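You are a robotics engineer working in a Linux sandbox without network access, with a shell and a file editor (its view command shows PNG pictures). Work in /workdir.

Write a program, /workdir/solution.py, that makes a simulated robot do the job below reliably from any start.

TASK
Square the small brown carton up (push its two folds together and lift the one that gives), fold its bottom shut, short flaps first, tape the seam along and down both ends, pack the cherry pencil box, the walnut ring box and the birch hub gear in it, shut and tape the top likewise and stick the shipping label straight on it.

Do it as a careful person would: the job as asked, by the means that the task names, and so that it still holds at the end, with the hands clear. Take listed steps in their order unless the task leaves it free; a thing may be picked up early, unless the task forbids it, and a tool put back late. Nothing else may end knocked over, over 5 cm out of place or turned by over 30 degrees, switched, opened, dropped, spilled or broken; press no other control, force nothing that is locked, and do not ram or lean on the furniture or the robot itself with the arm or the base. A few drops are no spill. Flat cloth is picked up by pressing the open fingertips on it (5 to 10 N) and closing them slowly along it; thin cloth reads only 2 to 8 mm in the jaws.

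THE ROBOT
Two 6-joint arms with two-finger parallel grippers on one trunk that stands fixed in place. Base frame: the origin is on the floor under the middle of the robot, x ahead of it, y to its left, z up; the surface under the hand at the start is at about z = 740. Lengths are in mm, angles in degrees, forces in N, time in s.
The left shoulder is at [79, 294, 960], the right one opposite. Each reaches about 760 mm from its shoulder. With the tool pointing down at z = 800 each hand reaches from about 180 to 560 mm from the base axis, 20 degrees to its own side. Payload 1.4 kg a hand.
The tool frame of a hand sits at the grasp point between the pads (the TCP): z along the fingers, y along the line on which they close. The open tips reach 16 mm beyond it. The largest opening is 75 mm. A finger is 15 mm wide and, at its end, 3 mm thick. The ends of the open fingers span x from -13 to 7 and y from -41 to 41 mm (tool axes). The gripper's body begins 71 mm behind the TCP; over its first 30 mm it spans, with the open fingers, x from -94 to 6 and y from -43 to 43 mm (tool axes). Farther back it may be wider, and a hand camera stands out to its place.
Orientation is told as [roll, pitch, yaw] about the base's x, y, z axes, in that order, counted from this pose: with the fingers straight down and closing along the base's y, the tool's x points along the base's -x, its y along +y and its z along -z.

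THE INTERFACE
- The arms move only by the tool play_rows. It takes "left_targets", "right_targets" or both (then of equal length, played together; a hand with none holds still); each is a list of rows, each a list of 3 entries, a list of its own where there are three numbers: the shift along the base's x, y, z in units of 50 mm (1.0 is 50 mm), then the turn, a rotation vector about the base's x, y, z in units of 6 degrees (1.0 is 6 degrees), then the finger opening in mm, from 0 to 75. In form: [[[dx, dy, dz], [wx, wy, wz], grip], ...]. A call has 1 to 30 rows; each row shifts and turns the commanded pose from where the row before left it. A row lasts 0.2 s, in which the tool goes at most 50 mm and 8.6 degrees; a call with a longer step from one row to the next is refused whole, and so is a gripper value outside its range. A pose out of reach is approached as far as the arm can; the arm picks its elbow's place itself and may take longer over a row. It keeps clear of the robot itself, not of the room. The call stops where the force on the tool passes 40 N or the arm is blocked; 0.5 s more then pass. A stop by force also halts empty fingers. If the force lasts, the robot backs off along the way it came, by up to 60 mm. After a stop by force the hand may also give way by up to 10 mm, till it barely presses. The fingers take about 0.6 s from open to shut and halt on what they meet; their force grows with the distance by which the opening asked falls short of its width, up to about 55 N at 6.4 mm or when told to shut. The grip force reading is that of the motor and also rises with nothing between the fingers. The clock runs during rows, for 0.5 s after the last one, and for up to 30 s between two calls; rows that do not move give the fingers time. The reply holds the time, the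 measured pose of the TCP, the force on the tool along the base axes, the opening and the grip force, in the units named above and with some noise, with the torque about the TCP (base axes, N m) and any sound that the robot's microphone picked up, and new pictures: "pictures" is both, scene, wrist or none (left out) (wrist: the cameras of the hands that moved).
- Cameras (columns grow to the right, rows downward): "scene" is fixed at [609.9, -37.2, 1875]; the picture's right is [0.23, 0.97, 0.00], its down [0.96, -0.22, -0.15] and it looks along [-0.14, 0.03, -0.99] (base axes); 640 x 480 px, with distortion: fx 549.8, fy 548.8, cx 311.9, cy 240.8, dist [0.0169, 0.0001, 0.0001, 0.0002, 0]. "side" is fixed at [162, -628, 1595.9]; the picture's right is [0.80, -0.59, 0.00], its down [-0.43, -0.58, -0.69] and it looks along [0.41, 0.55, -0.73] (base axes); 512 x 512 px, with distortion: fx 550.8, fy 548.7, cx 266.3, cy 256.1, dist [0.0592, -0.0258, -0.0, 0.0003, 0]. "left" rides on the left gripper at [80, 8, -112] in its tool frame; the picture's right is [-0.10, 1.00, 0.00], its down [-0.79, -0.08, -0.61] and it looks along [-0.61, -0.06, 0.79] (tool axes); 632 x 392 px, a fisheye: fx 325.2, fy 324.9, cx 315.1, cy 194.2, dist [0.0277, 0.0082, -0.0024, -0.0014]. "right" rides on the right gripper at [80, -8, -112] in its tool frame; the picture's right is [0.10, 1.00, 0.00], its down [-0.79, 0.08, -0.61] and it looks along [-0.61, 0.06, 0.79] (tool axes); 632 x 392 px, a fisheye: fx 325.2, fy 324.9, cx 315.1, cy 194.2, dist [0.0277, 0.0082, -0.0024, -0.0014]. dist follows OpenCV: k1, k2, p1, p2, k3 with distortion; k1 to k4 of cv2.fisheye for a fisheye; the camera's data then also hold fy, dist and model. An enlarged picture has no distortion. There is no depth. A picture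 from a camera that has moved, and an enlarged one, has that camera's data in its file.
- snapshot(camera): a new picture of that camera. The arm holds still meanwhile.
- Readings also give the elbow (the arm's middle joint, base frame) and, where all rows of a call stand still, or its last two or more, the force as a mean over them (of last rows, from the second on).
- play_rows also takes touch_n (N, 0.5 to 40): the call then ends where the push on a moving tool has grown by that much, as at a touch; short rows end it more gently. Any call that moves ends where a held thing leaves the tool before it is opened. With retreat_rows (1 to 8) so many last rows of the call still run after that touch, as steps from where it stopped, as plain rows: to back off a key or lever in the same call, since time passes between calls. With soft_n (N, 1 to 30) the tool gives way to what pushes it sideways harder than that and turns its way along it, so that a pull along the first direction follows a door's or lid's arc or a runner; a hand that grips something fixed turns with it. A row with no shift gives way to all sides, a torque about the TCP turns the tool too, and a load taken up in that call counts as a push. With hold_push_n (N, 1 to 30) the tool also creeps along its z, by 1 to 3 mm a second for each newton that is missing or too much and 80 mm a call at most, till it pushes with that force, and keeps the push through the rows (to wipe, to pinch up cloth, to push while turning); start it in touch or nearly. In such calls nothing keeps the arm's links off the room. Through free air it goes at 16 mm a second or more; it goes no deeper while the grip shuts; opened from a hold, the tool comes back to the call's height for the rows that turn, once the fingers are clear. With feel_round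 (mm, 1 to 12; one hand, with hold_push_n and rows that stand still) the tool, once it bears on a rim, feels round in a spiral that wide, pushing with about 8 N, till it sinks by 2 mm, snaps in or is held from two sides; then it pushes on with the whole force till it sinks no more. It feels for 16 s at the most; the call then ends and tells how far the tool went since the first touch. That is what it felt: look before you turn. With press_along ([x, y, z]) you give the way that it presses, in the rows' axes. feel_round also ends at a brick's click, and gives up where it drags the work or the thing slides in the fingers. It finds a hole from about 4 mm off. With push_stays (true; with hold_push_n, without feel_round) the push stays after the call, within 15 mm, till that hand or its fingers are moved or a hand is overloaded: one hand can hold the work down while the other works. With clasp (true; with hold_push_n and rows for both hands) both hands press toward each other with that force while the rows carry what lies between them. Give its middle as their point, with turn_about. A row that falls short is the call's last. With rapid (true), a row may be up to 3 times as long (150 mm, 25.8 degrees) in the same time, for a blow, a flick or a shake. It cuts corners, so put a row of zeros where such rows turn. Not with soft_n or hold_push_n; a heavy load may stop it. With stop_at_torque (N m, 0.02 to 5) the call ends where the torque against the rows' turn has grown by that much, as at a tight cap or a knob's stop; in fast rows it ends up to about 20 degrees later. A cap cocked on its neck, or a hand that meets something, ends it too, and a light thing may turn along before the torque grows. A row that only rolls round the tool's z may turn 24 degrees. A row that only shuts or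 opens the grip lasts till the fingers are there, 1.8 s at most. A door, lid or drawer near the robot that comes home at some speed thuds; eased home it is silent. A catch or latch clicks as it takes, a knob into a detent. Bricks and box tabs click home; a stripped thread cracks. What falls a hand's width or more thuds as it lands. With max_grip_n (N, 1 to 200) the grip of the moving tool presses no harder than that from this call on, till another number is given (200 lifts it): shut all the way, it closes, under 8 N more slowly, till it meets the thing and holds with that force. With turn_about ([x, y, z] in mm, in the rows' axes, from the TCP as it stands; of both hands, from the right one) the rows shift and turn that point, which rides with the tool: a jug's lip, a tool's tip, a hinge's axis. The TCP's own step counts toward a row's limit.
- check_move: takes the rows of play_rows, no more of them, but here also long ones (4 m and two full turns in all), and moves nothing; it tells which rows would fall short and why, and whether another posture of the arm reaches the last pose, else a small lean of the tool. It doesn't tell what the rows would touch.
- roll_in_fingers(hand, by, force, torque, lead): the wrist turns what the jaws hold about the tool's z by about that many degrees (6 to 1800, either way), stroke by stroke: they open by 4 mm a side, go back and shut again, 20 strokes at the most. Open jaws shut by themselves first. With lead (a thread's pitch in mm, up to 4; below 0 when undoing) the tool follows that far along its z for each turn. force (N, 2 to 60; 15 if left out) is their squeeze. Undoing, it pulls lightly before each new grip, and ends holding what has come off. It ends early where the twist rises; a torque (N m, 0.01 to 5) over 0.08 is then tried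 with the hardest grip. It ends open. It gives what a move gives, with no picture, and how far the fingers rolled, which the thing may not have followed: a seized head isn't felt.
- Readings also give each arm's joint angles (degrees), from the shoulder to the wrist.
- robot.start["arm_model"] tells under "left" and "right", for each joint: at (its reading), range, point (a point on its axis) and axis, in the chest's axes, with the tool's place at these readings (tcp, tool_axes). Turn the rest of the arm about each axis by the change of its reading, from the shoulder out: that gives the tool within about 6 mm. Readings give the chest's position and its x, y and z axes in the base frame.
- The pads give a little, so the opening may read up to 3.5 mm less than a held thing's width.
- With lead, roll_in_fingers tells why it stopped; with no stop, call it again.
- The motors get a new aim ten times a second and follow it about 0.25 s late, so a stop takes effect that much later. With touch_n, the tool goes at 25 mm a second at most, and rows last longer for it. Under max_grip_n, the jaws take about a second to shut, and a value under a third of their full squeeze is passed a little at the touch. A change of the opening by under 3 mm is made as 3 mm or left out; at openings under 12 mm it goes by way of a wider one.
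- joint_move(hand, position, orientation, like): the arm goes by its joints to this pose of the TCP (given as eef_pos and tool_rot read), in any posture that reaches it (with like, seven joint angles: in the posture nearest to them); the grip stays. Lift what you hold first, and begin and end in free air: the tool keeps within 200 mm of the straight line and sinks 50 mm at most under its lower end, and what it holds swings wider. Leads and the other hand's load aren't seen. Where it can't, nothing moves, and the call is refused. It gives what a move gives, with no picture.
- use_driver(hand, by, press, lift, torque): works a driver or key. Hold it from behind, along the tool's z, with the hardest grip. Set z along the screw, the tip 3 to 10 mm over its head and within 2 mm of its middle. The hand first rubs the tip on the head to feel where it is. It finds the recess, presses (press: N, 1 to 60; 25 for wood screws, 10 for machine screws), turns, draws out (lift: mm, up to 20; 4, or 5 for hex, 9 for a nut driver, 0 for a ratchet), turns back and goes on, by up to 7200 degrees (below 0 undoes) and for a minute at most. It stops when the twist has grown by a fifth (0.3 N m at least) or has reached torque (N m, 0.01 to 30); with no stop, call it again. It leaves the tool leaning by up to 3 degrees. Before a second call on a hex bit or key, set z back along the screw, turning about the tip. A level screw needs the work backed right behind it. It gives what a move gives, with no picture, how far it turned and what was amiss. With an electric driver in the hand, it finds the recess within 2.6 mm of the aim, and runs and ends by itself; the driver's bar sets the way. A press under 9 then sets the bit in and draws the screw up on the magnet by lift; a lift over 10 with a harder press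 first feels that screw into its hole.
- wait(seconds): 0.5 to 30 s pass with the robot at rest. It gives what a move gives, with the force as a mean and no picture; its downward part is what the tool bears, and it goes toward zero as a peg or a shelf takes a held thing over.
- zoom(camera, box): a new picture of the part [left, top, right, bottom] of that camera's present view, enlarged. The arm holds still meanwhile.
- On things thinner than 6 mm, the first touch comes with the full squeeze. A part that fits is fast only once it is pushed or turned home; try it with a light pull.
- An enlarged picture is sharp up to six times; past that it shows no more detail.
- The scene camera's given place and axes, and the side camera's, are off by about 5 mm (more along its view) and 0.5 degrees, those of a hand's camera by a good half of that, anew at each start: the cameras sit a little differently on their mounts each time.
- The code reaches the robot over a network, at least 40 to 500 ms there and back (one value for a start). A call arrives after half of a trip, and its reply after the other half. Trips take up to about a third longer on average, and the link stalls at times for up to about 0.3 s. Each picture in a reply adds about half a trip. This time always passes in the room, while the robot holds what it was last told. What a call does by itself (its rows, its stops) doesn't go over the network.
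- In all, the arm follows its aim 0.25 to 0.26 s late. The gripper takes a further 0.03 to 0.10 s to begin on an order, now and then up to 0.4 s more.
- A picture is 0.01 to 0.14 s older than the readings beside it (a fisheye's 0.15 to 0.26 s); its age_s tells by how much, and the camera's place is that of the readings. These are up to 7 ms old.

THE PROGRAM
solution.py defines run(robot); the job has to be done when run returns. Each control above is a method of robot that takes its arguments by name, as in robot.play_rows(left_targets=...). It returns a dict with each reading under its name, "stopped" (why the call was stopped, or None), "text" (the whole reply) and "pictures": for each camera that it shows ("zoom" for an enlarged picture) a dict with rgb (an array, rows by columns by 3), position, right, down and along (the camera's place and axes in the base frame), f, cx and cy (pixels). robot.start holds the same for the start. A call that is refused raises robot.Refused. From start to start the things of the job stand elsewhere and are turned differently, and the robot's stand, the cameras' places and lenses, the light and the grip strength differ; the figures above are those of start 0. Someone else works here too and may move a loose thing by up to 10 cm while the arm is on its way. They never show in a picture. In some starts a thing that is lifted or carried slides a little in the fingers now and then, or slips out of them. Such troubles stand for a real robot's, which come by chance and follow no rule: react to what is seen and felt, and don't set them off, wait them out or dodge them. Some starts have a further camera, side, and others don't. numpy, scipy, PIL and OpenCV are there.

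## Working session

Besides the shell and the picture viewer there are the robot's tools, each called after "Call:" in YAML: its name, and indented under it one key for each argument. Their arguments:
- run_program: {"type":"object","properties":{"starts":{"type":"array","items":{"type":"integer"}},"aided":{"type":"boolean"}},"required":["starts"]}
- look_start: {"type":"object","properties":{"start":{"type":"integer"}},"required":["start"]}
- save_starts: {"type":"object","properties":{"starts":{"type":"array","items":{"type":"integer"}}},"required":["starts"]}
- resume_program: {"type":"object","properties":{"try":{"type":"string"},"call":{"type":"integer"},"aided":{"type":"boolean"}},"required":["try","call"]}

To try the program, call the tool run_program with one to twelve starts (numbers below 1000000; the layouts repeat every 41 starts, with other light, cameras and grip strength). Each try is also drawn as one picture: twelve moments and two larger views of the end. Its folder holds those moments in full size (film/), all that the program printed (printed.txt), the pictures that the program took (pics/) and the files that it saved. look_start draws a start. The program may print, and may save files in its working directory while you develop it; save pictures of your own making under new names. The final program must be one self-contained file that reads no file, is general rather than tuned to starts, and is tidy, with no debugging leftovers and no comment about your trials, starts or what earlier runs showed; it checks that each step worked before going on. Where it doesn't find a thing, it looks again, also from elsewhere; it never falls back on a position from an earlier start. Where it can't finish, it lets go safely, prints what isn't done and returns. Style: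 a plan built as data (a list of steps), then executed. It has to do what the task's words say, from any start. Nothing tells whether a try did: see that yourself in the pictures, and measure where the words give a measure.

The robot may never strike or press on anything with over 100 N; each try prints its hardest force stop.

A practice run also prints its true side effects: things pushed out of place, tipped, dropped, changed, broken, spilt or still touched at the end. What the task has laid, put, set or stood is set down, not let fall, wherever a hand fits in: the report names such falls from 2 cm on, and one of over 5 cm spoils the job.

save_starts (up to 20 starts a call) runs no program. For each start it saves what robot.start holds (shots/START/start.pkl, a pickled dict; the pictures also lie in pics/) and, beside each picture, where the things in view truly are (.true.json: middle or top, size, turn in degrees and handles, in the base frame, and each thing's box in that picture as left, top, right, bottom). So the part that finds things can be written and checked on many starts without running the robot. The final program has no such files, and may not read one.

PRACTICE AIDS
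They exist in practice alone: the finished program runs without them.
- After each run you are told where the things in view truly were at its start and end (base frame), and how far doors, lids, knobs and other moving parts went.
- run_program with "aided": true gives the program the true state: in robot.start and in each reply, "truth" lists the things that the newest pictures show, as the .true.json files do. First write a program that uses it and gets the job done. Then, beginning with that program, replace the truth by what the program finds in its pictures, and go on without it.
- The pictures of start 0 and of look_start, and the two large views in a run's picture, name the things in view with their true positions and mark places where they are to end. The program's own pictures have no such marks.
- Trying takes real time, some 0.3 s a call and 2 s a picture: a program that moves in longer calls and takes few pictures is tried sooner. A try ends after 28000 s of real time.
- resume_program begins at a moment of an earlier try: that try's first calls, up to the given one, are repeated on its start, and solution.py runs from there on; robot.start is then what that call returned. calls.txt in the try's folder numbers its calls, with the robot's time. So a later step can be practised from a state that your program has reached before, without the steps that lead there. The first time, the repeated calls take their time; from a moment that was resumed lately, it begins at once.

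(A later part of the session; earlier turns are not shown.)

Call:
run_program:
  starts: [40,80,82,83,84,85,86,87,88,89,90,91]

```text
start 40: the program ran to its end; ended at 1357 s after 739 calls; force stops 0; side effects: none; picture: runs/103_start40/film.png
truly, at the start (base frame, mm): small brown carton middle [309.0, 0.0, 742.0], turned -69.0 degrees; cherry pencil box middle [317.0, 309.0, 757.0], turned 90.0 degrees; small brown carton inside top [267.0, -16.0, 818.0], turned -69.0 degrees; walnut ring box middle [549.0, 117.0, 760.0], turned 118.0 degrees; birch hub gear middle [432.0, 305.0, 754.0], turned 137.0 degrees; shipping label middle [476.0, -302.0, 815.0], turned -113.0 degrees; small brown carton back wall middle [361.0, -140.0, 751.0], turned to 178.0 degrees (shut 90.0, open 0.0); small brown carton back bottom flap middle [278.0, -172.0, 751.0], turned to 0.0 degrees (shut 90.0, open 0.0); small brown carton right wall middle [374.0, -173.0, 744.0], turned to 2.0 degrees (shut 90.0, open 0.0); small brown carton right bottom flap middle [294.0, -203.0, 744.0], turned to -0.0 degrees (shut 90.0, open 0.0); small brown carton left top flap middle [376.0, 63.0, 748.0], turned to 0.0 degrees (shut 90.0, open 0.0); small brown carton back top flap middle [445.0, -109.0, 751.0], turned to 0.0 degrees (shut 90.0, open 0.0); small brown carton front bottom flap middle [226.0, -31.0, 742.0], turned to 0.0 degrees (shut 90.0, open 0.0); small brown carton left wall middle [296.0, 33.0, 748.0], turned to 2.0 degrees (shut 90.0, open 0.0); small brown carton left bottom flap middle [217.0, 3.0, 748.0], turned to 0.0 degrees (shut 90.0, open 0.0); small brown carton front top flap middle [392.0, 31.0, 742.0], turned to 0.0 degrees (shut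 90.0, open 0.0)
truly, at the end (base frame, mm): small brown carton middle [477.0, 3.0, 792.0], turned -42.0 degrees; cherry pencil box middle [428.0, -96.0, 764.0], turned -41.0 degrees; small brown carton inside top [426.0, -54.0, 748.0], turned -42.0 degrees; walnut ring box middle [460.0, -34.0, 765.0], turned 42.0 degrees; birch hub gear middle [498.0, -78.0, 761.0], turned 18.0 degrees; shipping label middle [458.0, -39.0, 845.0], turned -132.0 degrees; label feeder middle [500.0, -312.0, 777.0], turned -113.0 degrees; small brown carton back top flap middle [403.0, -85.0, 843.0], turned to 89.9 degrees (shut 90.0, open 0.0); small brown carton back wall middle [378.0, -114.0, 792.0], turned to 91.3 degrees (shut 90.0, open 0.0); small brown carton right top flap middle [482.0, -105.0, 839.0], turned to 90.0 degrees (shut 90.0, open 0.0); red tape gun middle [391.0, -590.0, 769.0], turned 18.0 degrees; small brown carton right wall middle [511.0, -130.0, 792.0], turned to 88.7 degrees (shut 90.0, open 0.0); small brown carton front top flap middle [452.0, -25.0, 843.0], turned to 90.3 degrees (shut 90.0, open 0.0); small brown carton left top flap middle [373.0, -6.0, 837.0], turned to 93.9 degrees (shut 90.0, open 0.0); small brown carton back bottom flap middle [403.0, -85.0, 742.0], turned to 90.0 degrees (shut 90.0, open 0.0); small brown carton right bottom flap middle [482.0, -105.0, 745.0], turned to 89.7 degrees (shut 90.0, open 0.0)
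truly, parts that move: small brown carton back wall turns from 90 (shut) to 0 (open) degrees: 178 at the start, 45 to 178 on the way, 91.3 at the end; small brown carton back bottom flap turns from 90 (shut) to 0 (open) degrees: 0 at the start, -21 to 90.3 on the way, 90 at the end; small brown carton right wall turns from 90 (shut) to 0 (open) degrees: 2 at the start, 2 to 135 on the way, 88.7 at the end; small brown carton right bottom flap turns from 90 (shut) to 0 (open) degrees: -0 at the start, -5.2 to 99.9 on the way, 89.7 at the end; small brown carton left top flap turns from 90 (shut) to 0 (open) degrees: 0 at the start, -1.4 to 168.2 on the way, 93.9 at the end; small brown carton back top flap turns from 90 (shut) to 0 (open) degrees: 0 at the start, -2.7 to 90.4 on the way, 89.9 at the end; small brown carton front bottom flap turns from 90 (shut) to 0 (open) degrees: 0 at the start, -2.9 to 90.4 on the way, 90 at the end; small brown carton left wall turns from 90 (shut) to 0 (open) degrees: 2 at the start, 2 to 135 on the way, 88.7 at the end
The label is 0.8 degrees off straight.
The carton is packed, taped and labelled.

start 80: the program ran to its end; ended at 1434 s after 830 calls; force stops 0; side effects: none; picture: runs/103_start80/film.png
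truly, at the start (base frame, mm): small brown carton middle [460.0, -104.0, 742.0], turned -99.0 degrees; cherry pencil box middle [638.0, 187.0, 757.0], turned -101.0 degrees; small brown carton inside top [416.0, -96.0, 818.0], turned -99.0 degrees; walnut ring box middle [470.0, 175.0, 760.0], turned -179.0 degrees; birch hub gear middle [385.0, 106.0, 754.0], turned -161.0 degrees; shipping label middle [772.0, -398.0, 815.0], turned -107.0 degrees; small brown carton left bottom flap middle [382.0, -55.0, 748.0], turned to 0.0 degrees (shut 90.0, open 0.0); small brown carton back bottom flap middle [348.0, -237.0, 751.0], turned to 0.0 degrees (shut 90.0, open 0.0); small brown carton right bottom flap middle [346.0, -272.0, 744.0], turned to -0.0 degrees (shut 90.0, open 0.0); small brown carton front bottom flap middle [373.0, -89.0, 742.0], turned to 0.0 degrees (shut 90.0, open 0.0); small brown carton left wall middle [466.0, -69.0, 748.0], turned to 2.0 degrees (shut 90.0, open 0.0); small brown carton back wall middle [436.0, -251.0, 751.0], turned to 178.0 degrees (shut 90.0, open 0.0); small brown carton right wall middle [430.0, -286.0, 744.0], turned to 2.0 degrees (shut 90.0, open 0.0); small brown carton left top flap middle [550.0, -83.0, 748.0], turned to 0.0 degrees (shut 90.0, open 0.0); small brown carton back top flap middle [523.0, -266.0, 751.0], turned to 0.0 degrees (shut 90.0, open 0.0); small brown carton right top flap middle [514.0, -300.0, 744.0], turned to -0.0 degrees (shut 90.0, open 0.0)
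truly, at the end (base frame, mm): small brown carton middle [480.0, 9.0, 792.0], turned -41.0 degrees; cherry pencil box middle [429.0, -92.0, 764.0], turned 139.0 degrees; small brown carton inside top [430.0, -49.0, 748.0], turned -41.0 degrees; walnut ring box middle [457.0, -28.0, 765.0], turned 132.0 degrees; birch hub gear middle [501.0, -72.0, 761.0], turned -135.0 degrees; shipping label middle [455.0, -25.0, 845.0], turned 48.0 degrees; small brown carton back top flap middle [409.0, -82.0, 843.0], turned to 89.9 degrees (shut 90.0, open 0.0); small brown carton back wall middle [384.0, -111.0, 792.0], turned to 92.3 degrees (shut 90.0, open 0.0); small brown carton right top flap middle [486.0, -101.0, 839.0], turned to 90.0 degrees (shut 90.0, open 0.0); small brown carton right wall middle [516.0, -125.0, 792.0], turned to 87.7 degrees (shut 90.0, open 0.0); small brown carton left top flap middle [377.0, -2.0, 837.0], turned to 93.7 degrees (shut 90.0, open 0.0); small brown carton left wall middle [347.0, 22.0, 792.0], turned to 87.7 degrees (shut 90.0, open 0.0); small brown carton front top flap middle [455.0, -20.0, 843.0], turned to 90.3 degrees (shut 90.0, open 0.0); small brown carton back bottom flap middle [409.0, -82.0, 742.0], turned to 90.0 degrees (shut 90.0, open 0.0); small brown carton right bottom flap middle [486.0, -101.0, 745.0], turned to 89.7 degrees (shut 90.0, open 0.0); red tape gun middle [529.0, -580.0, 769.0], turned 10.0 degrees
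truly, parts that move: small brown carton left bottom flap turns from 90 (shut) to 0 (open) degrees: 0 at the start, -5.7 to 166.4 on the way, 89.7 at the end; small brown carton back bottom flap turns from 90 (shut) to 0 (open) degrees: 0 at the start, -19.5 to 90.3 on the way, 90 at the end; small brown carton right bottom flap turns from 90 (shut) to 0 (open) degrees: -0 at the start, -5.6 to 99.6 on the way, 89.7 at the end; small brown carton front bottom flap turns from 90 (shut) to 0 (open) degrees: 0 at the start, -4.3 to 90.4 on the way, 90 at the end; small brown carton left wall turns from 90 (shut) to 0 (open) degrees: 2 at the start, 2 to 135 on the way, 87.7 at the end; small brown carton back wall turns from 90 (shut) to 0 (open) degrees: 178 at the start, 45 to 178 on the way, 92.3 at the end; small brown carton right wall turns from 90 (shut) to 0 (open) degrees: 2 at the start, 2 to 135 on the way, 87.7 at the end; small brown carton left top flap turns from 90 (shut) to 0 (open) degrees: 0 at the start, -1.4 to 167.1 on the way, 93.7 at the end
The label is 0.5 degrees off straight.
The carton is packed, taped and labelled.

start 82: the program ran to its end; ended at 1185 s after 743 calls; force stops 0; side effects: none; picture: runs/103_start82/film.png
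truly, at the start (base frame, mm): cherry pencil box middle [389.0, 367.0, 757.0], turned -107.0 degrees; small brown carton inside top [436.0, 47.0, 818.0], turned -83.0 degrees; walnut ring box middle [274.0, 105.0, 760.0], turned -179.0 degrees; birch hub gear middle [512.0, 337.0, 754.0], turned 19.0 degrees; shipping label middle [649.0, -378.0, 815.0], turned -116.0 degrees; small brown carton front bottom flap middle [392.0, 41.0, 742.0], turned to 0.0 degrees (shut 90.0, open 0.0); small brown carton back bottom flap middle [411.0, -107.0, 751.0], turned to 0.0 degrees (shut 90.0, open 0.0); small brown carton left bottom flap middle [391.0, 77.0, 748.0], turned to 0.0 degrees (shut 90.0, open 0.0); small brown carton right bottom flap middle [419.0, -142.0, 744.0], turned to -0.0 degrees (shut 90.0, open 0.0); small brown carton back wall middle [499.0, -96.0, 751.0], turned to 178.0 degrees (shut 90.0, open 0.0); small brown carton left wall middle [476.0, 87.0, 748.0], turned to 2.0 degrees (shut 90.0, open 0.0); small brown carton right wall middle [503.0, -131.0, 744.0], turned to 2.0 degrees (shut 90.0, open 0.0); small brown carton front top flap middle [568.0, 64.0, 742.0], turned to 0.0 degrees (shut 90.0, open 0.0); small brown carton back top flap middle [587.0, -85.0, 751.0], turned to 0.0 degrees (shut 90.0, open 0.0); small brown carton left top flap middle [560.0, 98.0, 748.0], turned to 0.0 degrees (shut 90.0, open 0.0); small brown carton right top flap middle [588.0, -120.0, 744.0], turned to -0.0 degrees (shut 90.0, open 0.0)
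truly, at the end (base frame, mm): small brown carton middle [471.0, 6.0, 792.0], turned -41.0 degrees; cherry pencil box middle [423.0, -89.0, 764.0], turned 140.0 degrees; small brown carton inside top [420.0, -51.0, 748.0], turned -41.0 degrees; walnut ring box middle [450.0, -35.0, 765.0], turned 44.0 degrees; birch hub gear middle [494.0, -75.0, 761.0], turned -13.0 degrees; shipping label middle [452.0, -30.0, 845.0], turned -132.0 degrees; red tape gun middle [407.0, -472.0, 769.0], turned -3.0 degrees; small brown carton back top flap middle [399.0, -84.0, 843.0], turned to 89.9 degrees (shut 90.0, open 0.0); small brown carton back wall middle [374.0, -113.0, 792.0], turned to 92.3 degrees (shut 90.0, open 0.0); small brown carton right top flap middle [477.0, -103.0, 839.0], turned to 90.0 degrees (shut 90.0, open 0.0); small brown carton right wall middle [506.0, -127.0, 792.0], turned to 87.7 degrees (shut 90.0, open 0.0); small brown carton front top flap middle [446.0, -22.0, 843.0], turned to 90.3 degrees (shut 90.0, open 0.0); small brown carton left top flap middle [368.0, -3.0, 838.0], turned to 92.1 degrees (shut 90.0, open 0.0); small brown carton left wall middle [339.0, 21.0, 792.0], turned to 87.7 degrees (shut 90.0, open 0.0); small brown carton back bottom flap middle [399.0, -84.0, 742.0], turned to 90.0 degrees (shut 90.0, open 0.0); small brown carton right bottom flap middle [477.0, -103.0, 745.0], turned to 89.7 degrees (shut 90.0, open 0.0)
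truly, parts that move: small brown carton front bottom flap turns from 90 (shut) to 0 (open) degrees: 0 at the start, -3.6 to 90.4 on the way, 90 at the end; small brown carton back bottom flap turns from 90 (shut) to 0 (open) degrees: 0 at the start, -22.1 to 90.3 on the way, 90 at the end; small brown carton left bottom flap turns from 90 (shut) to 0 (open) degrees: 0 at the start, -5.8 to 166.9 on the way, 89.7 at the end; small brown carton right bottom flap turns from 90 (shut) to 0 (open) degrees: -0 at the start, -5.5 to 102.9 on the way, 89.7 at the end; small brown carton back wall turns from 90 (shut) to 0 (open) degrees: 178 at the start, 45 to 178 on the way, 92.3 at the end; small brown carton left wall turns from 90 (shut) to 0 (open) degrees: 2 at the start, 2 to 135 on the way, 87.7 at the end; small brown carton right wall turns from 90 (shut) to 0 (open) degrees: 2 at the start, 2 to 135 on the way, 87.7 at the end; small brown carton front top flap turns from 90 (shut) to 0 (open) degrees: 0 at the start, -0.6 to 90.3 on the way, 90.3 at the end
The label is 1.3 degrees off straight.
The carton is packed, taped and labelled.

start 83: the program ran to its end; ended at 1175 s after 741 calls; force stops 0; side effects: none; picture: runs/103_start83/film.png
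truly, at the start (base frame, mm): small brown carton middle [315.0, 75.0, 742.0], turned -96.0 degrees; cherry pencil box middle [337.0, 422.0, 757.0], turned -174.0 degrees; small brown carton inside top [271.0, 80.0, 818.0], turned -96.0 degrees; walnut ring box middle [312.0, 278.0, 760.0], turned -54.0 degrees; birch hub gear middle [462.0, 230.0, 754.0], turned -117.0 degrees; shipping label middle [529.0, -356.0, 815.0], turned -70.0 degrees; small brown carton back wall middle [300.0, -74.0, 751.0], turned to 178.0 degrees (shut 90.0, open 0.0); small brown carton back bottom flap middle [211.0, -65.0, 751.0], turned to 0.0 degrees (shut 90.0, open 0.0); small brown carton right wall middle [296.0, -109.0, 744.0], turned to 2.0 degrees (shut 90.0, open 0.0); small brown carton right bottom flap middle [212.0, -100.0, 744.0], turned to -0.0 degrees (shut 90.0, open 0.0); small brown carton front bottom flap middle [227.0, 84.0, 742.0], turned to 0.0 degrees (shut 90.0, open 0.0); small brown carton back top flap middle [388.0, -83.0, 751.0], turned to 0.0 degrees (shut 90.0, open 0.0); small brown carton left wall middle [319.0, 110.0, 748.0], turned to 2.0 degrees (shut 90.0, open 0.0); small brown carton left bottom flap middle [234.0, 119.0, 748.0], turned to 0.0 degrees (shut 90.0, open 0.0); small brown carton right top flap middle [381.0, -118.0, 744.0], turned to -0.0 degrees (shut 90.0, open 0.0); small brown carton front top flap middle [403.0, 66.0, 742.0], turned to 0.0 degrees (shut 90.0, open 0.0)
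truly, at the end (base frame, mm): small brown carton middle [442.0, 4.0, 792.0], turned -39.0 degrees; cherry pencil box middle [394.0, -96.0, 764.0], turned 140.0 degrees; small brown carton inside top [393.0, -56.0, 748.0], turned -39.0 degrees; walnut ring box middle [415.0, -40.0, 763.0], turned -130.0 degrees; birch hub gear middle [471.0, -79.0, 761.0], turned 111.0 degrees; shipping label middle [417.0, -32.0, 845.0], turned 51.0 degrees; red tape gun middle [341.0, -449.0, 769.0], turned 9.0 degrees; small brown carton back top flap middle [372.0, -89.0, 843.0], turned to 89.9 degrees (shut 90.0, open 0.0); small brown carton right top flap middle [452.0, -105.0, 839.0], turned to 90.0 degrees (shut 90.0, open 0.0); small brown carton back wall middle [348.0, -118.0, 792.0], turned to 91.6 degrees (shut 90.0, open 0.0); label feeder middle [553.0, -347.0, 777.0], turned -70.0 degrees; small brown carton right wall middle [482.0, -128.0, 792.0], turned to 88.4 degrees (shut 90.0, open 0.0); small brown carton front top flap middle [418.0, -26.0, 843.0], turned to 90.3 degrees (shut 90.0, open 0.0); small brown carton left top flap middle [338.0, -10.0, 837.0], turned to 92.6 degrees (shut 90.0, open 0.0); small brown carton back bottom flap middle [372.0, -89.0, 742.0], turned to 90.0 degrees (shut 90.0, open 0.0); small brown carton right bottom flap middle [452.0, -105.0, 745.0], turned to 89.7 degrees (shut 90.0, open 0.0)
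truly, parts that move: small brown carton back wall turns from 90 (shut) to 0 (open) degrees: 178 at the start, 45 to 178 on the way, 91.6 at the end; small brown carton back bottom flap turns from 90 (shut) to 0 (open) degrees: 0 at the start, -21.7 to 90.3 on the way, 90 at the end; small brown carton right wall turns from 90 (shut) to 0 (open) degrees: 2 at the start, 2 to 135 on the way, 88.4 at the end; small brown carton right bottom flap turns from 90 (shut) to 0 (open) degrees: -0 at the start, -5.5 to 100.6 on the way, 89.7 at the end; small brown carton front bottom flap turns from 90 (shut) to 0 (open) degrees: 0 at the start, -2.9 to 90.4 on the way, 90 at the end; small brown carton back top flap turns from 90 (shut) to 0 (open) degrees: 0 at the start, -2.4 to 90.4 on the way, 89.9 at the end; small brown carton left wall turns from 90 (shut) to 0 (open) degrees: 2 at the start, 2 to 135 on the way, 88.4 at the end; small brown carton left bottom flap turns from 90 (shut) to 0 (open) degrees: 0 at the start, -5.8 to 167 on the way, 89.7 at the end
The label is 0.3 degrees off straight.
The carton is packed, taped and labelled.

start 84: the program ran to its end; ended at 1242 s after 783 calls; force stops 0; side effects: none; picture: runs/103_start84/film.png
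truly, at the start (base frame, mm): cherry pencil box middle [321.0, 398.0, 757.0], turned 171.0 degrees; small brown carton inside top [319.0, 160.0, 818.0], turned -110.0 degrees; walnut ring box middle [491.0, 391.0, 760.0], turned -44.0 degrees; birch hub gear middle [561.0, 238.0, 754.0], turned 69.0 degrees; shipping label middle [506.0, -244.0, 815.0], turned -110.0 degrees; small brown carton back bottom flap middle [227.0, 33.0, 751.0], turned to 0.0 degrees (shut 90.0, open 0.0); small brown carton back wall middle [311.0, 4.0, 751.0], turned to 178.0 degrees (shut 90.0, open 0.0); small brown carton back top flap middle [394.0, -26.0, 751.0], turned to 0.0 degrees (shut 90.0, open 0.0); small brown carton right top flap middle [379.0, -58.0, 744.0], turned to -0.0 degrees (shut 90.0, open 0.0); small brown carton front bottom flap middle [277.0, 175.0, 742.0], turned to 0.0 degrees (shut 90.0, open 0.0); small brown carton left bottom flap middle [293.0, 207.0, 748.0], turned to 0.0 degrees (shut 90.0, open 0.0); small brown carton left wall middle [373.0, 178.0, 748.0], turned to 2.0 degrees (shut 90.0, open 0.0); small brown carton front top flap middle [445.0, 115.0, 742.0], turned to 0.0 degrees (shut 90.0, open 0.0); small brown carton left top flap middle [453.0, 150.0, 748.0], turned to 0.0 degrees (shut 90.0, open 0.0); label feeder middle [530.0, -253.0, 777.0], turned -110.0 degrees
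truly, at the end (base frame, mm): small brown carton middle [480.0, 20.0, 792.0], turned -43.0 degrees; cherry pencil box middle [430.0, -77.0, 764.0], turned 137.0 degrees; small brown carton inside top [428.0, -37.0, 748.0], turned -43.0 degrees; walnut ring box middle [459.0, -26.0, 765.0], turned -136.0 degrees; birch hub gear middle [505.0, -63.0, 761.0], turned 16.0 degrees; shipping label middle [410.0, -71.0, 845.0], turned -133.0 degrees; red tape gun middle [473.0, -425.0, 769.0], turned -3.0 degrees; small brown carton back top flap middle [404.0, -67.0, 843.0], turned to 90.2 degrees (shut 90.0, open 0.0); label feeder middle [530.0, -253.0, 777.0], turned -110.0 degrees; small brown carton back wall middle [378.0, -95.0, 792.0], turned to 91.4 degrees (shut 90.0, open 0.0); small brown carton right top flap middle [482.0, -89.0, 839.0], turned to 89.9 degrees (shut 90.0, open 0.0); small brown carton right wall middle [511.0, -114.0, 792.0], turned to 88.6 degrees (shut 90.0, open 0.0); small brown carton left top flap middle [375.0, 13.0, 837.0], turned to 92.7 degrees (shut 90.0, open 0.0); small brown carton left wall middle [347.0, 38.0, 792.0], turned to 88.6 degrees (shut 90.0, open 0.0); small brown carton front top flap middle [454.0, -8.0, 843.0], turned to 90.2 degrees (shut 90.0, open 0.0); small brown carton back bottom flap middle [404.0, -67.0, 742.0], turned to 90.0 degrees (shut 90.0, open 0.0)
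truly, parts that move: small brown carton back bottom flap turns from 90 (shut) to 0 (open) degrees: 0 at the start, -24.9 to 90.3 on the way, 90 at the end; small brown carton back wall turns from 90 (shut) to 0 (open) degrees: 178 at the start, 45 to 178 on the way, 91.4 at the end; small brown carton back top flap turns from 90 (shut) to 0 (open) degrees: 0 at the start, -3.2 to 90.4 on the way, 90.2 at the end; small brown carton right top flap turns from 90 (shut) to 0 (open) degrees: -0 at the start, -1.5 to 100.1 on the way, 89.9 at the end; small brown carton front bottom flap turns from 90 (shut) to 0 (open) degrees: 0 at the start, -4.3 to 90.4 on the way, 90 at the end; small brown carton left bottom flap turns from 90 (shut) to 0 (open) degrees: 0 at the start, -5.7 to 165.3 on the way, 89.7 at the end; small brown carton left wall turns from 90 (shut) to 0 (open) degrees: 2 at the start, 2 to 135 on the way, 88.6 at the end; small brown carton front top flap turns from 90 (shut) to 0 (open) degrees: 0 at the start, -0.2 to 90.3 on the way, 90.2 at the end
The label is 0.1 degrees off straight.
The carton is packed, taped and labelled.

start 85: the program ran to its end; ended at 1308 s after 800 calls; force stops 0; side effects: none; picture: runs/103_start85/film.png
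truly, at the start (base frame, mm): small brown carton middle [408.0, -39.0, 742.0], turned -108.0 degrees; cherry pencil box middle [276.0, 434.0, 757.0], turned -144.0 degrees; small brown carton inside top [365.0, -25.0, 818.0], turned -108.0 degrees; walnut ring box middle [281.0, 162.0, 760.0], turned -30.0 degrees; birch hub gear middle [506.0, 142.0, 754.0], turned 6.0 degrees; shipping label middle [536.0, -362.0, 815.0], turned -112.0 degrees; small brown carton back bottom flap middle [278.0, -155.0, 751.0], turned to 0.0 degrees (shut 90.0, open 0.0); small brown carton right bottom flap middle [271.0, -189.0, 744.0], turned to -0.0 degrees (shut 90.0, open 0.0); small brown carton front bottom flap middle [323.0, -12.0, 742.0], turned to 0.0 degrees (shut 90.0, open 0.0); small brown carton left bottom flap middle [337.0, 20.0, 748.0], turned to 0.0 degrees (shut 90.0, open 0.0); small brown carton back wall middle [363.0, -182.0, 751.0], turned to 178.0 degrees (shut 90.0, open 0.0); small brown carton right wall middle [352.0, -215.0, 744.0], turned to 2.0 degrees (shut 90.0, open 0.0); small brown carton left wall middle [418.0, -5.0, 748.0], turned to 2.0 degrees (shut 90.0, open 0.0); small brown carton back top flap middle [447.0, -208.0, 751.0], turned to 0.0 degrees (shut 90.0, open 0.0); small brown carton right top flap middle [433.0, -241.0, 744.0], turned to -0.0 degrees (shut 90.0, open 0.0); small brown carton front top flap middle [493.0, -65.0, 742.0], turned to 0.0 degrees (shut 90.0, open 0.0)
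truly, at the end (base frame, mm): small brown carton middle [472.0, 9.0, 792.0], turned -40.0 degrees; cherry pencil box middle [428.0, -93.0, 764.0], turned 140.0 degrees; small brown carton inside top [422.0, -50.0, 748.0], turned -40.0 degrees; birch hub gear middle [504.0, -74.0, 761.0], turned -41.0 degrees; shipping label middle [453.0, -29.0, 845.0], turned -130.0 degrees; red tape gun middle [384.0, -520.0, 769.0], turned 21.0 degrees; small brown carton back top flap middle [402.0, -84.0, 843.0], turned to 89.9 degrees (shut 90.0, open 0.0); small brown carton back wall middle [377.0, -113.0, 792.0], turned to 92.3 degrees (shut 90.0, open 0.0); small brown carton right top flap middle [480.0, -100.0, 839.0], turned to 90.0 degrees (shut 90.0, open 0.0); label feeder middle [560.0, -372.0, 777.0], turned -112.0 degrees; small brown carton right wall middle [510.0, -124.0, 792.0], turned to 87.7 degrees (shut 90.0, open 0.0); small brown carton left top flap middle [369.0, -4.0, 837.0], turned to 92.9 degrees (shut 90.0, open 0.0); small brown carton front top flap middle [447.0, -21.0, 843.0], turned to 90.3 degrees (shut 90.0, open 0.0); small brown carton left wall middle [339.0, 20.0, 792.0], turned to 87.7 degrees (shut 90.0, open 0.0); small brown carton back bottom flap middle [402.0, -83.0, 742.0], turned to 90.0 degrees (shut 90.0, open 0.0); small brown carton right bottom flap middle [480.0, -100.0, 745.0], turned to 89.7 degrees (shut 90.0, open 0.0)
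truly, parts that move: small brown carton back bottom flap turns from 90 (shut) to 0 (open) degrees: 0 at the start, -23.5 to 90.3 on the way, 90 at the end; small brown carton right bottom flap turns from 90 (shut) to 0 (open) degrees: -0 at the start, -5.3 to 99.4 on the way, 89.7 at the end; small brown carton front bottom flap turns from 90 (shut) to 0 (open) degrees: 0 at the start, -3.3 to 90.4 on the way, 90 at the end; small brown carton left bottom flap turns from 90 (shut) to 0 (open) degrees: 0 at the start, -6 to 165.1 on the way, 89.7 at the end; small brown carton back wall turns from 90 (shut) to 0 (open) degrees: 178 at the start, 45 to 178 on the way, 92.3 at the end; small brown carton right wall turns from 90 (shut) to 0 (open) degrees: 2 at the start, 2 to 135 on the way, 87.7 at the end; small brown carton left wall turns from 90 (shut) to 0 (open) degrees: 2 at the start, 2 to 135 on the way, 87.7 at the end; small brown carton back top flap turns from 90 (shut) to 0 (open) degrees: 0 at the start, -1.2 to 90.3 on the way, 89.9 at the end
Could not see that the bottom stays shut: the flaps have sprung open.
The label is 0.5 degrees off straight.
The carton is packed, taped and labelled.

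start 86: the program ran to its end; ended at 1312 s after 774 calls; force stops 0; side effects: none; picture: runs/103_start86/film.png
truly, at the start (base frame, mm): small brown carton middle [384.0, -84.0, 742.0], turned -70.0 degrees; cherry pencil box middle [386.0, 251.0, 757.0], turned -142.0 degrees; small brown carton inside top [343.0, -99.0, 818.0], turned -70.0 degrees; walnut ring box middle [572.0, 125.0, 760.0], turned -136.0 degrees; birch hub gear middle [342.0, 96.0, 754.0], turned 37.0 degrees; shipping label middle [619.0, -450.0, 815.0], turned -78.0 degrees; small brown carton back bottom flap middle [352.0, -255.0, 751.0], turned to 0.0 degrees (shut 90.0, open 0.0); small brown carton back wall middle [436.0, -225.0, 751.0], turned to 178.0 degrees (shut 90.0, open 0.0); small brown carton front bottom flap middle [301.0, -114.0, 742.0], turned to 0.0 degrees (shut 90.0, open 0.0); small brown carton right bottom flap middle [368.0, -287.0, 744.0], turned to -0.0 degrees (shut 90.0, open 0.0); small brown carton left bottom flap middle [293.0, -80.0, 748.0], turned to 0.0 degrees (shut 90.0, open 0.0); small brown carton right wall middle [448.0, -258.0, 744.0], turned to 2.0 degrees (shut 90.0, open 0.0); small brown carton left wall middle [372.0, -51.0, 748.0], turned to 2.0 degrees (shut 90.0, open 0.0); small brown carton back top flap middle [519.0, -194.0, 751.0], turned to 0.0 degrees (shut 90.0, open 0.0); small brown carton front top flap middle [468.0, -53.0, 742.0], turned to 0.0 degrees (shut 90.0, open 0.0); small brown carton right top flap middle [528.0, -228.0, 744.0], turned to -0.0 degrees (shut 90.0, open 0.0)
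truly, at the end (base frame, mm): small brown carton middle [477.0, -1.0, 792.0], turned -41.0 degrees; cherry pencil box middle [432.0, -104.0, 764.0], turned 140.0 degrees; small brown carton inside top [427.0, -59.0, 748.0], turned -41.0 degrees; walnut ring box middle [460.0, -46.0, 765.0], turned -132.0 degrees; birch hub gear middle [502.0, -85.0, 761.0], turned -102.0 degrees; shipping label middle [449.0, -36.0, 845.0], turned 49.0 degrees; small brown carton back top flap middle [406.0, -92.0, 843.0], turned to 90.0 degrees (shut 90.0, open 0.0); small brown carton back wall middle [381.0, -121.0, 792.0], turned to 92.4 degrees (shut 90.0, open 0.0); small brown carton right top flap middle [483.0, -111.0, 839.0], turned to 89.9 degrees (shut 90.0, open 0.0); red tape gun middle [433.0, -549.0, 769.0], turned 6.0 degrees; small brown carton right wall middle [513.0, -135.0, 792.0], turned to 87.6 degrees (shut 90.0, open 0.0); small brown carton front top flap middle [452.0, -30.0, 843.0], turned to 90.3 degrees (shut 90.0, open 0.0); small brown carton left top flap middle [374.0, -12.0, 837.0], turned to 93.2 degrees (shut 90.0, open 0.0); small brown carton back bottom flap middle [406.0, -92.0, 742.0], turned to 90.0 degrees (shut 90.0, open 0.0); small brown carton right bottom flap middle [483.0, -111.0, 745.0], turned to 89.7 degrees (shut 90.0, open 0.0); small brown carton left wall middle [344.0, 12.0, 792.0], turned to 87.6 degrees (shut 90.0, open 0.0)
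truly, parts that move: small brown carton back bottom flap turns from 90 (shut) to 0 (open) degrees: 0 at the start, -21.6 to 90.3 on the way, 90 at the end; small brown carton back wall turns from 90 (shut) to 0 (open) degrees: 178 at the start, 45 to 178 on the way, 92.4 at the end; small brown carton front bottom flap turns from 90 (shut) to 0 (open) degrees: 0 at the start, -4.4 to 90.4 on the way, 90 at the end; small brown carton right bottom flap turns from 90 (shut) to 0 (open) degrees: -0 at the start, -5.7 to 97.6 on the way, 89.7 at the end; small brown carton left bottom flap turns from 90 (shut) to 0 (open) degrees: 0 at the start, -5.6 to 166 on the way, 89.7 at the end; small brown carton right wall turns from 90 (shut) to 0 (open) degrees: 2 at the start, 2 to 135 on the way, 87.6 at the end; small brown carton left wall turns from 90 (shut) to 0 (open) degrees: 2 at the start, 2 to 135 on the way, 87.6 at the end; small brown carton back top flap turns from 90 (shut) to 0 (open) degrees: 0 at the start, -2.1 to 90.4 on the way, 90 at the end
The label is 0.2 degrees off straight.
The carton is packed, taped and labelled.

start 87: the program ran to its end; ended at 1323 s after 790 calls; force stops 0; side effects: none; picture: runs/103_start87/film.png
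truly, at the start (base frame, mm): small brown carton middle [403.0, -41.0, 742.0], turned -82.0 degrees; cherry pencil box middle [310.0, 231.0, 757.0], turned 133.0 degrees; small brown carton inside top [359.0, -48.0, 818.0], turned -82.0 degrees; walnut ring box middle [244.0, 106.0, 760.0], turned 24.0 degrees; birch hub gear middle [506.0, 180.0, 754.0], turned -45.0 degrees; shipping label middle [509.0, -378.0, 815.0], turned -66.0 degrees; small brown carton back bottom flap middle [336.0, -202.0, 751.0], turned to 0.0 degrees (shut 90.0, open 0.0); small brown carton left wall middle [398.0, -7.0, 748.0], turned to 2.0 degrees (shut 90.0, open 0.0); small brown carton left bottom flap middle [314.0, -19.0, 748.0], turned to 0.0 degrees (shut 90.0, open 0.0); small brown carton right bottom flap middle [345.0, -237.0, 744.0], turned to -0.0 degrees (shut 90.0, open 0.0); small brown carton front bottom flap middle [315.0, -54.0, 742.0], turned to 0.0 degrees (shut 90.0, open 0.0); small brown carton left top flap middle [482.0, 6.0, 748.0], turned to 0.0 degrees (shut 90.0, open 0.0); small brown carton back wall middle [424.0, -190.0, 751.0], turned to 178.0 degrees (shut 90.0, open 0.0); small brown carton right wall middle [429.0, -225.0, 744.0], turned to 2.0 degrees (shut 90.0, open 0.0); small brown carton front top flap middle [491.0, -29.0, 742.0], turned to 0.0 degrees (shut 90.0, open 0.0); small brown carton back top flap middle [512.0, -177.0, 751.0], turned to 0.0 degrees (shut 90.0, open 0.0)
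truly, at the end (base frame, mm): small brown carton middle [482.0, 14.0, 792.0], turned -38.0 degrees; cherry pencil box middle [440.0, -86.0, 764.0], turned 144.0 degrees; small brown carton inside top [434.0, -46.0, 748.0], turned -38.0 degrees; walnut ring box middle [466.0, -32.0, 766.0], turned -45.0 degrees; birch hub gear middle [510.0, -69.0, 761.0], turned -98.0 degrees; shipping label middle [408.0, -73.0, 845.0], turned 52.0 degrees; label feeder middle [533.0, -368.0, 777.0], turned -66.0 degrees; small brown carton back top flap middle [412.0, -78.0, 843.0], turned to 90.3 degrees (shut 90.0, open 0.0); small brown carton back wall middle [388.0, -108.0, 792.0], turned to 91.1 degrees (shut 90.0, open 0.0); red tape gun middle [421.0, -551.0, 769.0], turned 4.0 degrees; small brown carton right top flap middle [492.0, -93.0, 839.0], turned to 90.0 degrees (shut 90.0, open 0.0); small brown carton right wall middle [523.0, -116.0, 792.0], turned to 88.9 degrees (shut 90.0, open 0.0); small brown carton left top flap middle [377.0, -1.0, 837.0], turned to 93.1 degrees (shut 90.0, open 0.0); small brown carton front top flap middle [458.0, -16.0, 843.0], turned to 90.2 degrees (shut 90.0, open 0.0); small brown carton left wall middle [347.0, 22.0, 792.0], turned to 88.9 degrees (shut 90.0, open 0.0); small brown carton back bottom flap middle [412.0, -78.0, 742.0], turned to 90.0 degrees (shut 90.0, open 0.0)
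truly, parts that move: small brown carton back bottom flap turns from 90 (shut) to 0 (open) degrees: 0 at the start, -20.9 to 90.3 on the way, 90 at the end; small brown carton left wall turns from 90 (shut) to 0 (open) degrees: 2 at the start, 2 to 135 on the way, 88.9 at the end; small brown carton left bottom flap turns from 90 (shut) to 0 (open) degrees: 0 at the start, -5.8 to 154.7 on the way, 89.7 at the end; small brown carton right bottom flap turns from 90 (shut) to 0 (open) degrees: -0 at the start, -5.4 to 102.1 on the way, 89.7 at the end; small brown carton front bottom flap turns from 90 (shut) to 0 (open) degrees: 0 at the start, -6.5 to 90.3 on the way, 90 at the end; small brown carton left top flap turns from 90 (shut) to 0 (open) degrees: 0 at the start, -1.4 to 167.8 on the way, 93.1 at the end; small brown carton back wall turns from 90 (shut) to 0 (open) degrees: 178 at the start, 45 to 178 on the way, 91.1 at the end; small brown carton right wall turns from 90 (shut) to 0 (open) degrees: 2 at the start, 2 to 135 on the way, 88.9 at the end
The label is 0.3 degrees off straight.
The carton is packed, taped and labelled.

start 88: the program ran to its end; ended at 1355 s after 834 calls; force stops 0; side effects: none; picture: runs/103_start88/film.png
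truly, at the start (base frame, mm): small brown carton middle [478.0, -82.0, 742.0], turned -47.0 degrees; cherry pencil box middle [651.0, 123.0, 757.0], turned -158.0 degrees; small brown carton inside top [445.0, -113.0, 818.0], turned -47.0 degrees; walnut ring box middle [491.0, 252.0, 760.0], turned -98.0 degrees; birch hub gear middle [512.0, 147.0, 754.0], turned 57.0 degrees; shipping label middle [740.0, -427.0, 815.0], turned -89.0 degrees; small brown carton left bottom flap middle [392.0, -115.0, 748.0], turned to 0.0 degrees (shut 90.0, open 0.0); small brown carton front bottom flap middle [413.0, -143.0, 742.0], turned to 0.0 degrees (shut 90.0, open 0.0); small brown carton left wall middle [454.0, -57.0, 748.0], turned to 2.0 degrees (shut 90.0, open 0.0); small brown carton left top flap middle [516.0, 1.0, 748.0], turned to 0.0 degrees (shut 90.0, open 0.0); small brown carton back bottom flap middle [516.0, -253.0, 751.0], turned to 0.0 degrees (shut 90.0, open 0.0); small brown carton front top flap middle [543.0, -22.0, 742.0], turned to 0.0 degrees (shut 90.0, open 0.0); small brown carton right bottom flap middle [542.0, -275.0, 744.0], turned to -0.0 degrees (shut 90.0, open 0.0); small brown carton back wall middle [580.0, -192.0, 751.0], turned to 178.0 degrees (shut 90.0, open 0.0); small brown carton back top flap middle [645.0, -131.0, 751.0], turned to 0.0 degrees (shut 90.0, open 0.0)
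truly, at the end (base frame, mm): small brown carton middle [485.0, 4.0, 792.0], turned -43.0 degrees; cherry pencil box middle [430.0, -92.0, 764.0], turned 137.0 degrees; small brown carton inside top [433.0, -52.0, 748.0], turned -43.0 degrees; birch hub gear middle [502.0, -79.0, 761.0], turned 48.0 degrees; shipping label middle [463.0, -21.0, 845.0], turned 46.0 degrees; small brown carton back top flap middle [410.0, -84.0, 843.0], turned to 89.9 degrees (shut 90.0, open 0.0); small brown carton back wall middle [384.0, -112.0, 792.0], turned to 92.1 degrees (shut 90.0, open 0.0); small brown carton right top flap middle [488.0, -105.0, 839.0], turned to 89.9 degrees (shut 90.0, open 0.0); small brown carton right wall middle [516.0, -130.0, 792.0], turned to 87.9 degrees (shut 90.0, open 0.0); red tape gun middle [505.0, -528.0, 769.0], turned 17.0 degrees; small brown carton front top flap middle [459.0, -24.0, 843.0], turned to 90.3 degrees (shut 90.0, open 0.0); small brown carton left top flap middle [381.0, -3.0, 837.0], turned to 93.1 degrees (shut 90.0, open 0.0); small brown carton left wall middle [352.0, 22.0, 792.0], turned to 87.9 degrees (shut 90.0, open 0.0); small brown carton back bottom flap middle [410.0, -84.0, 742.0], turned to 90.0 degrees (shut 90.0, open 0.0); small brown carton right bottom flap middle [488.0, -105.0, 745.0], turned to 89.7 degrees (shut 90.0, open 0.0)
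truly, parts that move: small brown carton left bottom flap turns from 90 (shut) to 0 (open) degrees: 0 at the start, -5.9 to 165.9 on the way, 89.7 at the end; small brown carton front bottom flap turns from 90 (shut) to 0 (open) degrees: 0 at the start, -4.9 to 90.4 on the way, 90 at the end; small brown carton left wall turns from 90 (shut) to 0 (open) degrees: 2 at the start, 2 to 135 on the way, 87.9 at the end; small brown carton left top flap turns from 90 (shut) to 0 (open) degrees: 0 at the start, -1.4 to 167.7 on the way, 93.1 at the end; small brown carton back bottom flap turns from 90 (shut) to 0 (open) degrees: 0 at the start, -23.3 to 90.3 on the way, 90 at the end; small brown carton front top flap turns from 90 (shut) to 0 (open) degrees: 0 at the start, -0.5 to 90.4 on the way, 90.3 at the end; small brown carton right bottom flap turns from 90 (shut) to 0 (open) degrees: -0 at the start, -5.5 to 102.3 on the way, 89.7 at the end; small brown carton back wall turns from 90 (shut) to 0 (open) degrees: 178 at the start, 45 to 178 on the way, 92.1 at the end
Could not put the tape gun back: the tape gun does not lie at its place.
The label is 0.5 degrees off straight.
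The carton is packed, taped and labelled.

start 89: the program ran to its end; ended at 1457 s after 792 calls; force stops 0; side effects: none; picture: runs/103_start89/film.png
truly, at the start (base frame, mm): small brown carton middle [365.0, 12.0, 742.0], turned 25.0 degrees; cherry pencil box middle [290.0, 245.0, 757.0], turned -68.0 degrees; small brown carton inside top [384.0, -28.0, 818.0], turned 25.0 degrees; walnut ring box middle [412.0, 417.0, 760.0], turned 66.0 degrees; birch hub gear middle [614.0, 164.0, 754.0], turned -164.0 degrees; shipping label middle [526.0, -303.0, 815.0], turned -100.0 degrees; red tape gun middle [395.0, -476.0, 769.0], turned 2.0 degrees; small brown carton front top flap middle [328.0, 93.0, 742.0], turned to 0.0 degrees (shut 90.0, open 0.0); small brown carton back top flap middle [464.0, 156.0, 751.0], turned to 0.0 degrees (shut 90.0, open 0.0); small brown carton left top flap middle [297.0, 75.0, 748.0], turned to 0.0 degrees (shut 90.0, open 0.0); small brown carton back wall middle [501.0, 75.0, 751.0], turned to 178.0 degrees (shut 90.0, open 0.0); small brown carton left wall middle [333.0, -2.0, 748.0], turned to 2.0 degrees (shut 90.0, open 0.0); label feeder middle [551.0, -308.0, 777.0], turned -100.0 degrees; small brown carton front bottom flap middle [402.0, -68.0, 742.0], turned to 0.0 degrees (shut 90.0, open 0.0); small brown carton back bottom flap middle [538.0, -5.0, 751.0], turned to 0.0 degrees (shut 90.0, open 0.0); small brown carton left bottom flap middle [369.0, -80.0, 748.0], turned to 0.0 degrees (shut 90.0, open 0.0)
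truly, at the end (base frame, mm): small brown carton middle [476.0, -2.0, 792.0], turned -41.0 degrees; cherry pencil box middle [428.0, -105.0, 764.0], turned 140.0 degrees; small brown carton inside top [426.0, -60.0, 748.0], turned -41.0 degrees; walnut ring box middle [454.0, -49.0, 765.0], turned -46.0 degrees; birch hub gear middle [501.0, -87.0, 761.0], turned 80.0 degrees; shipping label middle [408.0, -94.0, 846.0], turned -132.0 degrees; red tape gun middle [397.0, -479.0, 769.0], turned 2.0 degrees; small brown carton back top flap middle [405.0, -93.0, 843.0], turned to 90.2 degrees (shut 90.0, open 0.0); small brown carton back wall middle [380.0, -121.0, 792.0], turned to 92.0 degrees (shut 90.0, open 0.0); small brown carton right top flap middle [483.0, -111.0, 839.0], turned to 89.9 degrees (shut 90.0, open 0.0); label feeder middle [551.0, -308.0, 777.0], turned -100.0 degrees; small brown carton right wall middle [513.0, -135.0, 792.0], turned to 88.0 degrees (shut 90.0, open 0.0); small brown carton left top flap middle [373.0, -12.0, 836.0], turned to 94.2 degrees (shut 90.0, open 0.0); small brown carton front top flap middle [451.0, -31.0, 843.0], turned to 90.2 degrees (shut 90.0, open 0.0); small brown carton back bottom flap middle [405.0, -93.0, 742.0], turned to 90.0 degrees (shut 90.0, open 0.0); small brown carton left wall middle [343.0, 11.0, 792.0], turned to 88.0 degrees (shut 90.0, open 0.0)
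truly, parts that move: small brown carton front top flap turns from 90 (shut) to 0 (open) degrees: 0 at the start, 0 to 90.3 on the way, 90.2 at the end; small brown carton back top flap turns from 90 (shut) to 0 (open) degrees: 0 at the start, -2.9 to 90.4 on the way, 90.2 at the end; small brown carton left top flap turns from 90 (shut) to 0 (open) degrees: 0 at the start, -1.4 to 167.4 on the way, 94.2 at the end; small brown carton back wall turns from 90 (shut) to 0 (open) degrees: 178 at the start, 45 to 178 on the way, 92 at the end; small brown carton left wall turns from 90 (shut) to 0 (open) degrees: 2 at the start, 2 to 135 on the way, 88 at the end; small brown carton front bottom flap turns from 90 (shut) to 0 (open) degrees: 0 at the start, -2 to 90.4 on the way, 90 at the end; small brown carton back bottom flap turns from 90 (shut) to 0 (open) degrees: 0 at the start, -21.6 to 90.3 on the way, 90 at the end; small brown carton left bottom flap turns from 90 (shut) to 0 (open) degrees: 0 at the start, -5.9 to 167.2 on the way, 89.7 at the end
The label is 1.0 degrees off straight.
The carton is packed, taped and labelled.

start 90: the program ran to its end; ended at 1383 s after 759 calls; force stops 0; side effects: none; picture: runs/103_start90/film.png
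truly, at the start (base frame, mm): cherry pencil box middle [526.0, 416.0, 757.0], turned -50.0 degrees; small brown carton inside top [428.0, 91.0, 818.0], turned -81.0 degrees; walnut ring box middle [428.0, 280.0, 760.0], turned 1.0 degrees; birch hub gear middle [625.0, 263.0, 754.0], turned -1.0 degrees; shipping label middle [689.0, -297.0, 815.0], turned -65.0 degrees; small brown carton back bottom flap middle [408.0, -64.0, 751.0], turned to 0.0 degrees (shut 90.0, open 0.0); small brown carton right bottom flap middle [417.0, -98.0, 744.0], turned to -0.0 degrees (shut 90.0, open 0.0); small brown carton front bottom flap middle [384.0, 84.0, 742.0], turned to 0.0 degrees (shut 90.0, open 0.0); small brown carton left bottom flap middle [383.0, 120.0, 748.0], turned to 0.0 degrees (shut 90.0, open 0.0); small brown carton back wall middle [496.0, -50.0, 751.0], turned to 178.0 degrees (shut 90.0, open 0.0); small brown carton right wall middle [501.0, -85.0, 744.0], turned to 2.0 degrees (shut 90.0, open 0.0); small brown carton left wall middle [467.0, 133.0, 748.0], turned to 2.0 degrees (shut 90.0, open 0.0); small brown carton left top flap middle [551.0, 146.0, 748.0], turned to 0.0 degrees (shut 90.0, open 0.0); small brown carton back top flap middle [583.0, -36.0, 751.0], turned to 0.0 degrees (shut 90.0, open 0.0); small brown carton right top flap middle [585.0, -71.0, 744.0], turned to -0.0 degrees (shut 90.0, open 0.0); small brown carton front top flap middle [560.0, 112.0, 742.0], turned to 0.0 degrees (shut 90.0, open 0.0)
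truly, at the end (base frame, mm): small brown carton middle [464.0, 25.0, 792.0], turned -43.0 degrees; cherry pencil box middle [413.0, -74.0, 764.0], turned -43.0 degrees; small brown carton inside top [411.0, -31.0, 748.0], turned -43.0 degrees; walnut ring box middle [441.0, -20.0, 765.0], turned 44.0 degrees; birch hub gear middle [486.0, -58.0, 761.0], turned -73.0 degrees; shipping label middle [432.0, -5.0, 845.0], turned 47.0 degrees; small brown carton back top flap middle [389.0, -63.0, 843.0], turned to 89.9 degrees (shut 90.0, open 0.0); red tape gun middle [498.0, -422.0, 769.0], turned 3.0 degrees; small brown carton right top flap middle [466.0, -85.0, 839.0], turned to 89.9 degrees (shut 90.0, open 0.0); small brown carton back wall middle [363.0, -91.0, 792.0], turned to 92.3 degrees (shut 90.0, open 0.0); small brown carton right wall middle [495.0, -110.0, 792.0], turned to 87.7 degrees (shut 90.0, open 0.0); small brown carton left top flap middle [361.0, 19.0, 837.0], turned to 93.9 degrees (shut 90.0, open 0.0); small brown carton left wall middle [332.0, 44.0, 792.0], turned to 87.7 degrees (shut 90.0, open 0.0); small brown carton front top flap middle [438.0, -3.0, 843.0], turned to 90.3 degrees (shut 90.0, open 0.0); small brown carton back bottom flap middle [389.0, -63.0, 742.0], turned to 90.0 degrees (shut 90.0, open 0.0); small brown carton right bottom flap middle [466.0, -85.0, 745.0], turned to 89.7 degrees (shut 90.0, open 0.0)
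truly, parts that move: small brown carton back bottom flap turns from 90 (shut) to 0 (open) degrees: 0 at the start, -21.9 to 90.3 on the way, 90 at the end; small brown carton right bottom flap turns from 90 (shut) to 0 (open) degrees: -0 at the start, -5.1 to 99.9 on the way, 89.7 at the end; small brown carton front bottom flap turns from 90 (shut) to 0 (open) degrees: 0 at the start, -1.5 to 90.4 on the way, 90 at the end; small brown carton left bottom flap turns from 90 (shut) to 0 (open) degrees: 0 at the start, -5.9 to 166.9 on the way, 89.7 at the end; small brown carton back wall turns from 90 (shut) to 0 (open) degrees: 178 at the start, 45 to 178 on the way, 92.3 at the end; small brown carton right wall turns from 90 (shut) to 0 (open) degrees: 2 at the start, 2 to 135 on the way, 87.7 at the end; small brown carton left wall turns from 90 (shut) to 0 (open) degrees: 2 at the start, 2 to 135 on the way, 87.7 at the end; small brown carton left top flap turns from 90 (shut) to 0 (open) degrees: 0 at the start, -1.4 to 167.5 on the way, 93.9 at the end
Could not take the label off the feeder: the label is not to be seen.
The label is 0.6 degrees off straight.
The carton is packed, taped and labelled.

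start 91: the program ran to its end; ended at 978 s after 560 calls; force stops 0; side effects: none; picture: runs/103_start91/film.png
truly, at the start (base frame, mm): cherry pencil box middle [346.0, 322.0, 757.0], turned -127.0 degrees; small brown carton inside top [323.0, -139.0, 818.0], turned -107.0 degrees; walnut ring box middle [285.0, 51.0, 760.0], turned 59.0 degrees; birch hub gear middle [540.0, -79.0, 754.0], turned 153.0 degrees; shipping label middle [538.0, -456.0, 815.0], turned -122.0 degrees; small brown carton back wall middle [323.0, -295.0, 751.0], turned to 178.0 degrees (shut 90.0, open 0.0); small brown carton back bottom flap middle [238.0, -270.0, 751.0], turned to 0.0 degrees (shut 90.0, open 0.0); small brown carton back top flap middle [408.0, -320.0, 751.0], turned to 0.0 degrees (shut 90.0, open 0.0); small brown carton left bottom flap middle [295.0, -93.0, 748.0], turned to 0.0 degrees (shut 90.0, open 0.0); small brown carton front bottom flap middle [281.0, -126.0, 742.0], turned to 0.0 degrees (shut 90.0, open 0.0); small brown carton left wall middle [376.0, -118.0, 748.0], turned to 2.0 degrees (shut 90.0, open 0.0); small brown carton front top flap middle [451.0, -177.0, 742.0], turned to 0.0 degrees (shut 90.0, open 0.0); small brown carton left top flap middle [457.0, -142.0, 748.0], turned to 0.0 degrees (shut 90.0, open 0.0); red tape gun middle [342.0, -525.0, 769.0], turned -4.0 degrees; label feeder middle [560.0, -469.0, 777.0], turned -122.0 degrees; carton leaflet middle [707.0, -100.0, 873.0], turned -93.0 degrees
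truly, at the end (base frame, mm): small brown carton middle [518.0, 23.0, 792.0], turned -87.0 degrees; cherry pencil box middle [346.0, 322.0, 757.0], turned -127.0 degrees; small brown carton inside top [441.0, 19.0, 748.0], turned -87.0 degrees; walnut ring box middle [459.0, 301.0, 760.0], turned 180.0 degrees; birch hub gear middle [484.0, 403.0, 754.0], turned -180.0 degrees; shipping label middle [538.0, -456.0, 815.0], turned -122.0 degrees; small brown carton left top flap middle [434.0, 128.0, 877.0], turned to -0.9 degrees (shut 90.0, open 0.0); small brown carton right top flap middle [448.0, -95.0, 877.0], turned to 1.2 degrees (shut 90.0, open 0.0); small brown carton left wall middle [434.0, 128.0, 792.0], turned to 87.6 degrees (shut 90.0, open 0.0); red tape gun middle [328.0, -595.0, 769.0], turned 34.0 degrees; small brown carton back top flap middle [366.0, 9.0, 881.0], turned to 1.3 degrees (shut 90.0, open 0.0); small brown carton right wall middle [448.0, -96.0, 792.0], turned to 87.6 degrees (shut 90.0, open 0.0); label feeder middle [560.0, -469.0, 777.0], turned -122.0 degrees; small brown carton front top flap middle [518.0, 23.0, 881.0], turned to 0.3 degrees (shut 90.0, open 0.0); small brown carton left bottom flap middle [438.0, 90.0, 746.0], turned to 89.8 degrees (shut 90.0, open 0.0); small brown carton back wall middle [365.0, 8.0, 792.0], turned to 92.4 degrees (shut 90.0, open 0.0)
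truly, parts that move: small brown carton back wall turns from 90 (shut) to 0 (open) degrees: 178 at the start, 45 to 178 on the way, 92.4 at the end; small brown carton back bottom flap turns from 90 (shut) to 0 (open) degrees: 0 at the start, -21.4 to 90.3 on the way, 90 at the end; small brown carton back top flap turns from 90 (shut) to 0 (open) degrees: 0 at the start, -1.1 to 9.1 on the way, 1.3 at the end; small brown carton left bottom flap turns from 90 (shut) to 0 (open) degrees: 0 at the start, -5.7 to 167 on the way, 89.8 at the end; small brown carton front bottom flap turns from 90 (shut) to 0 (open) degrees: 0 at the start, -4 to 90.4 on the way, 90.1 at the end; small brown carton left wall turns from 90 (shut) to 0 (open) degrees: 2 at the start, 2 to 135 on the way, 87.6 at the end; small brown carton front top flap turns from 90 (shut) to 0 (open) degrees: 0 at the start, -0.5 to 2.5 on the way, 0.3 at the end; small brown carton left top flap turns from 90 (shut) to 0 (open) degrees: 0 at the start, -2 to 0 on the way, -0.9 at the end
Could not fold the bottom shut, short flaps first, and start the tape: the move was cut short: stopped in row 1 (right hand): the held thing left the tool; the commanded pose is now the measured one.
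Could not pack the hub gear: the right arm cannot reach there.
Could not pack the hub gear: the carton is not to be seen.
Could not pack the hub gear: the carton is not to be seen.
Not done: pack the hub gear; pack the ring box; pack the pencil box; fold the top shut, short flaps first, and start the tape; tape the top's seam along and down both ends; lay the tape gun down; see that the top stays shut; put the tape gun back; take the label off the feeder; lay the label on the carton; press the label down; draw the hands clear.
```

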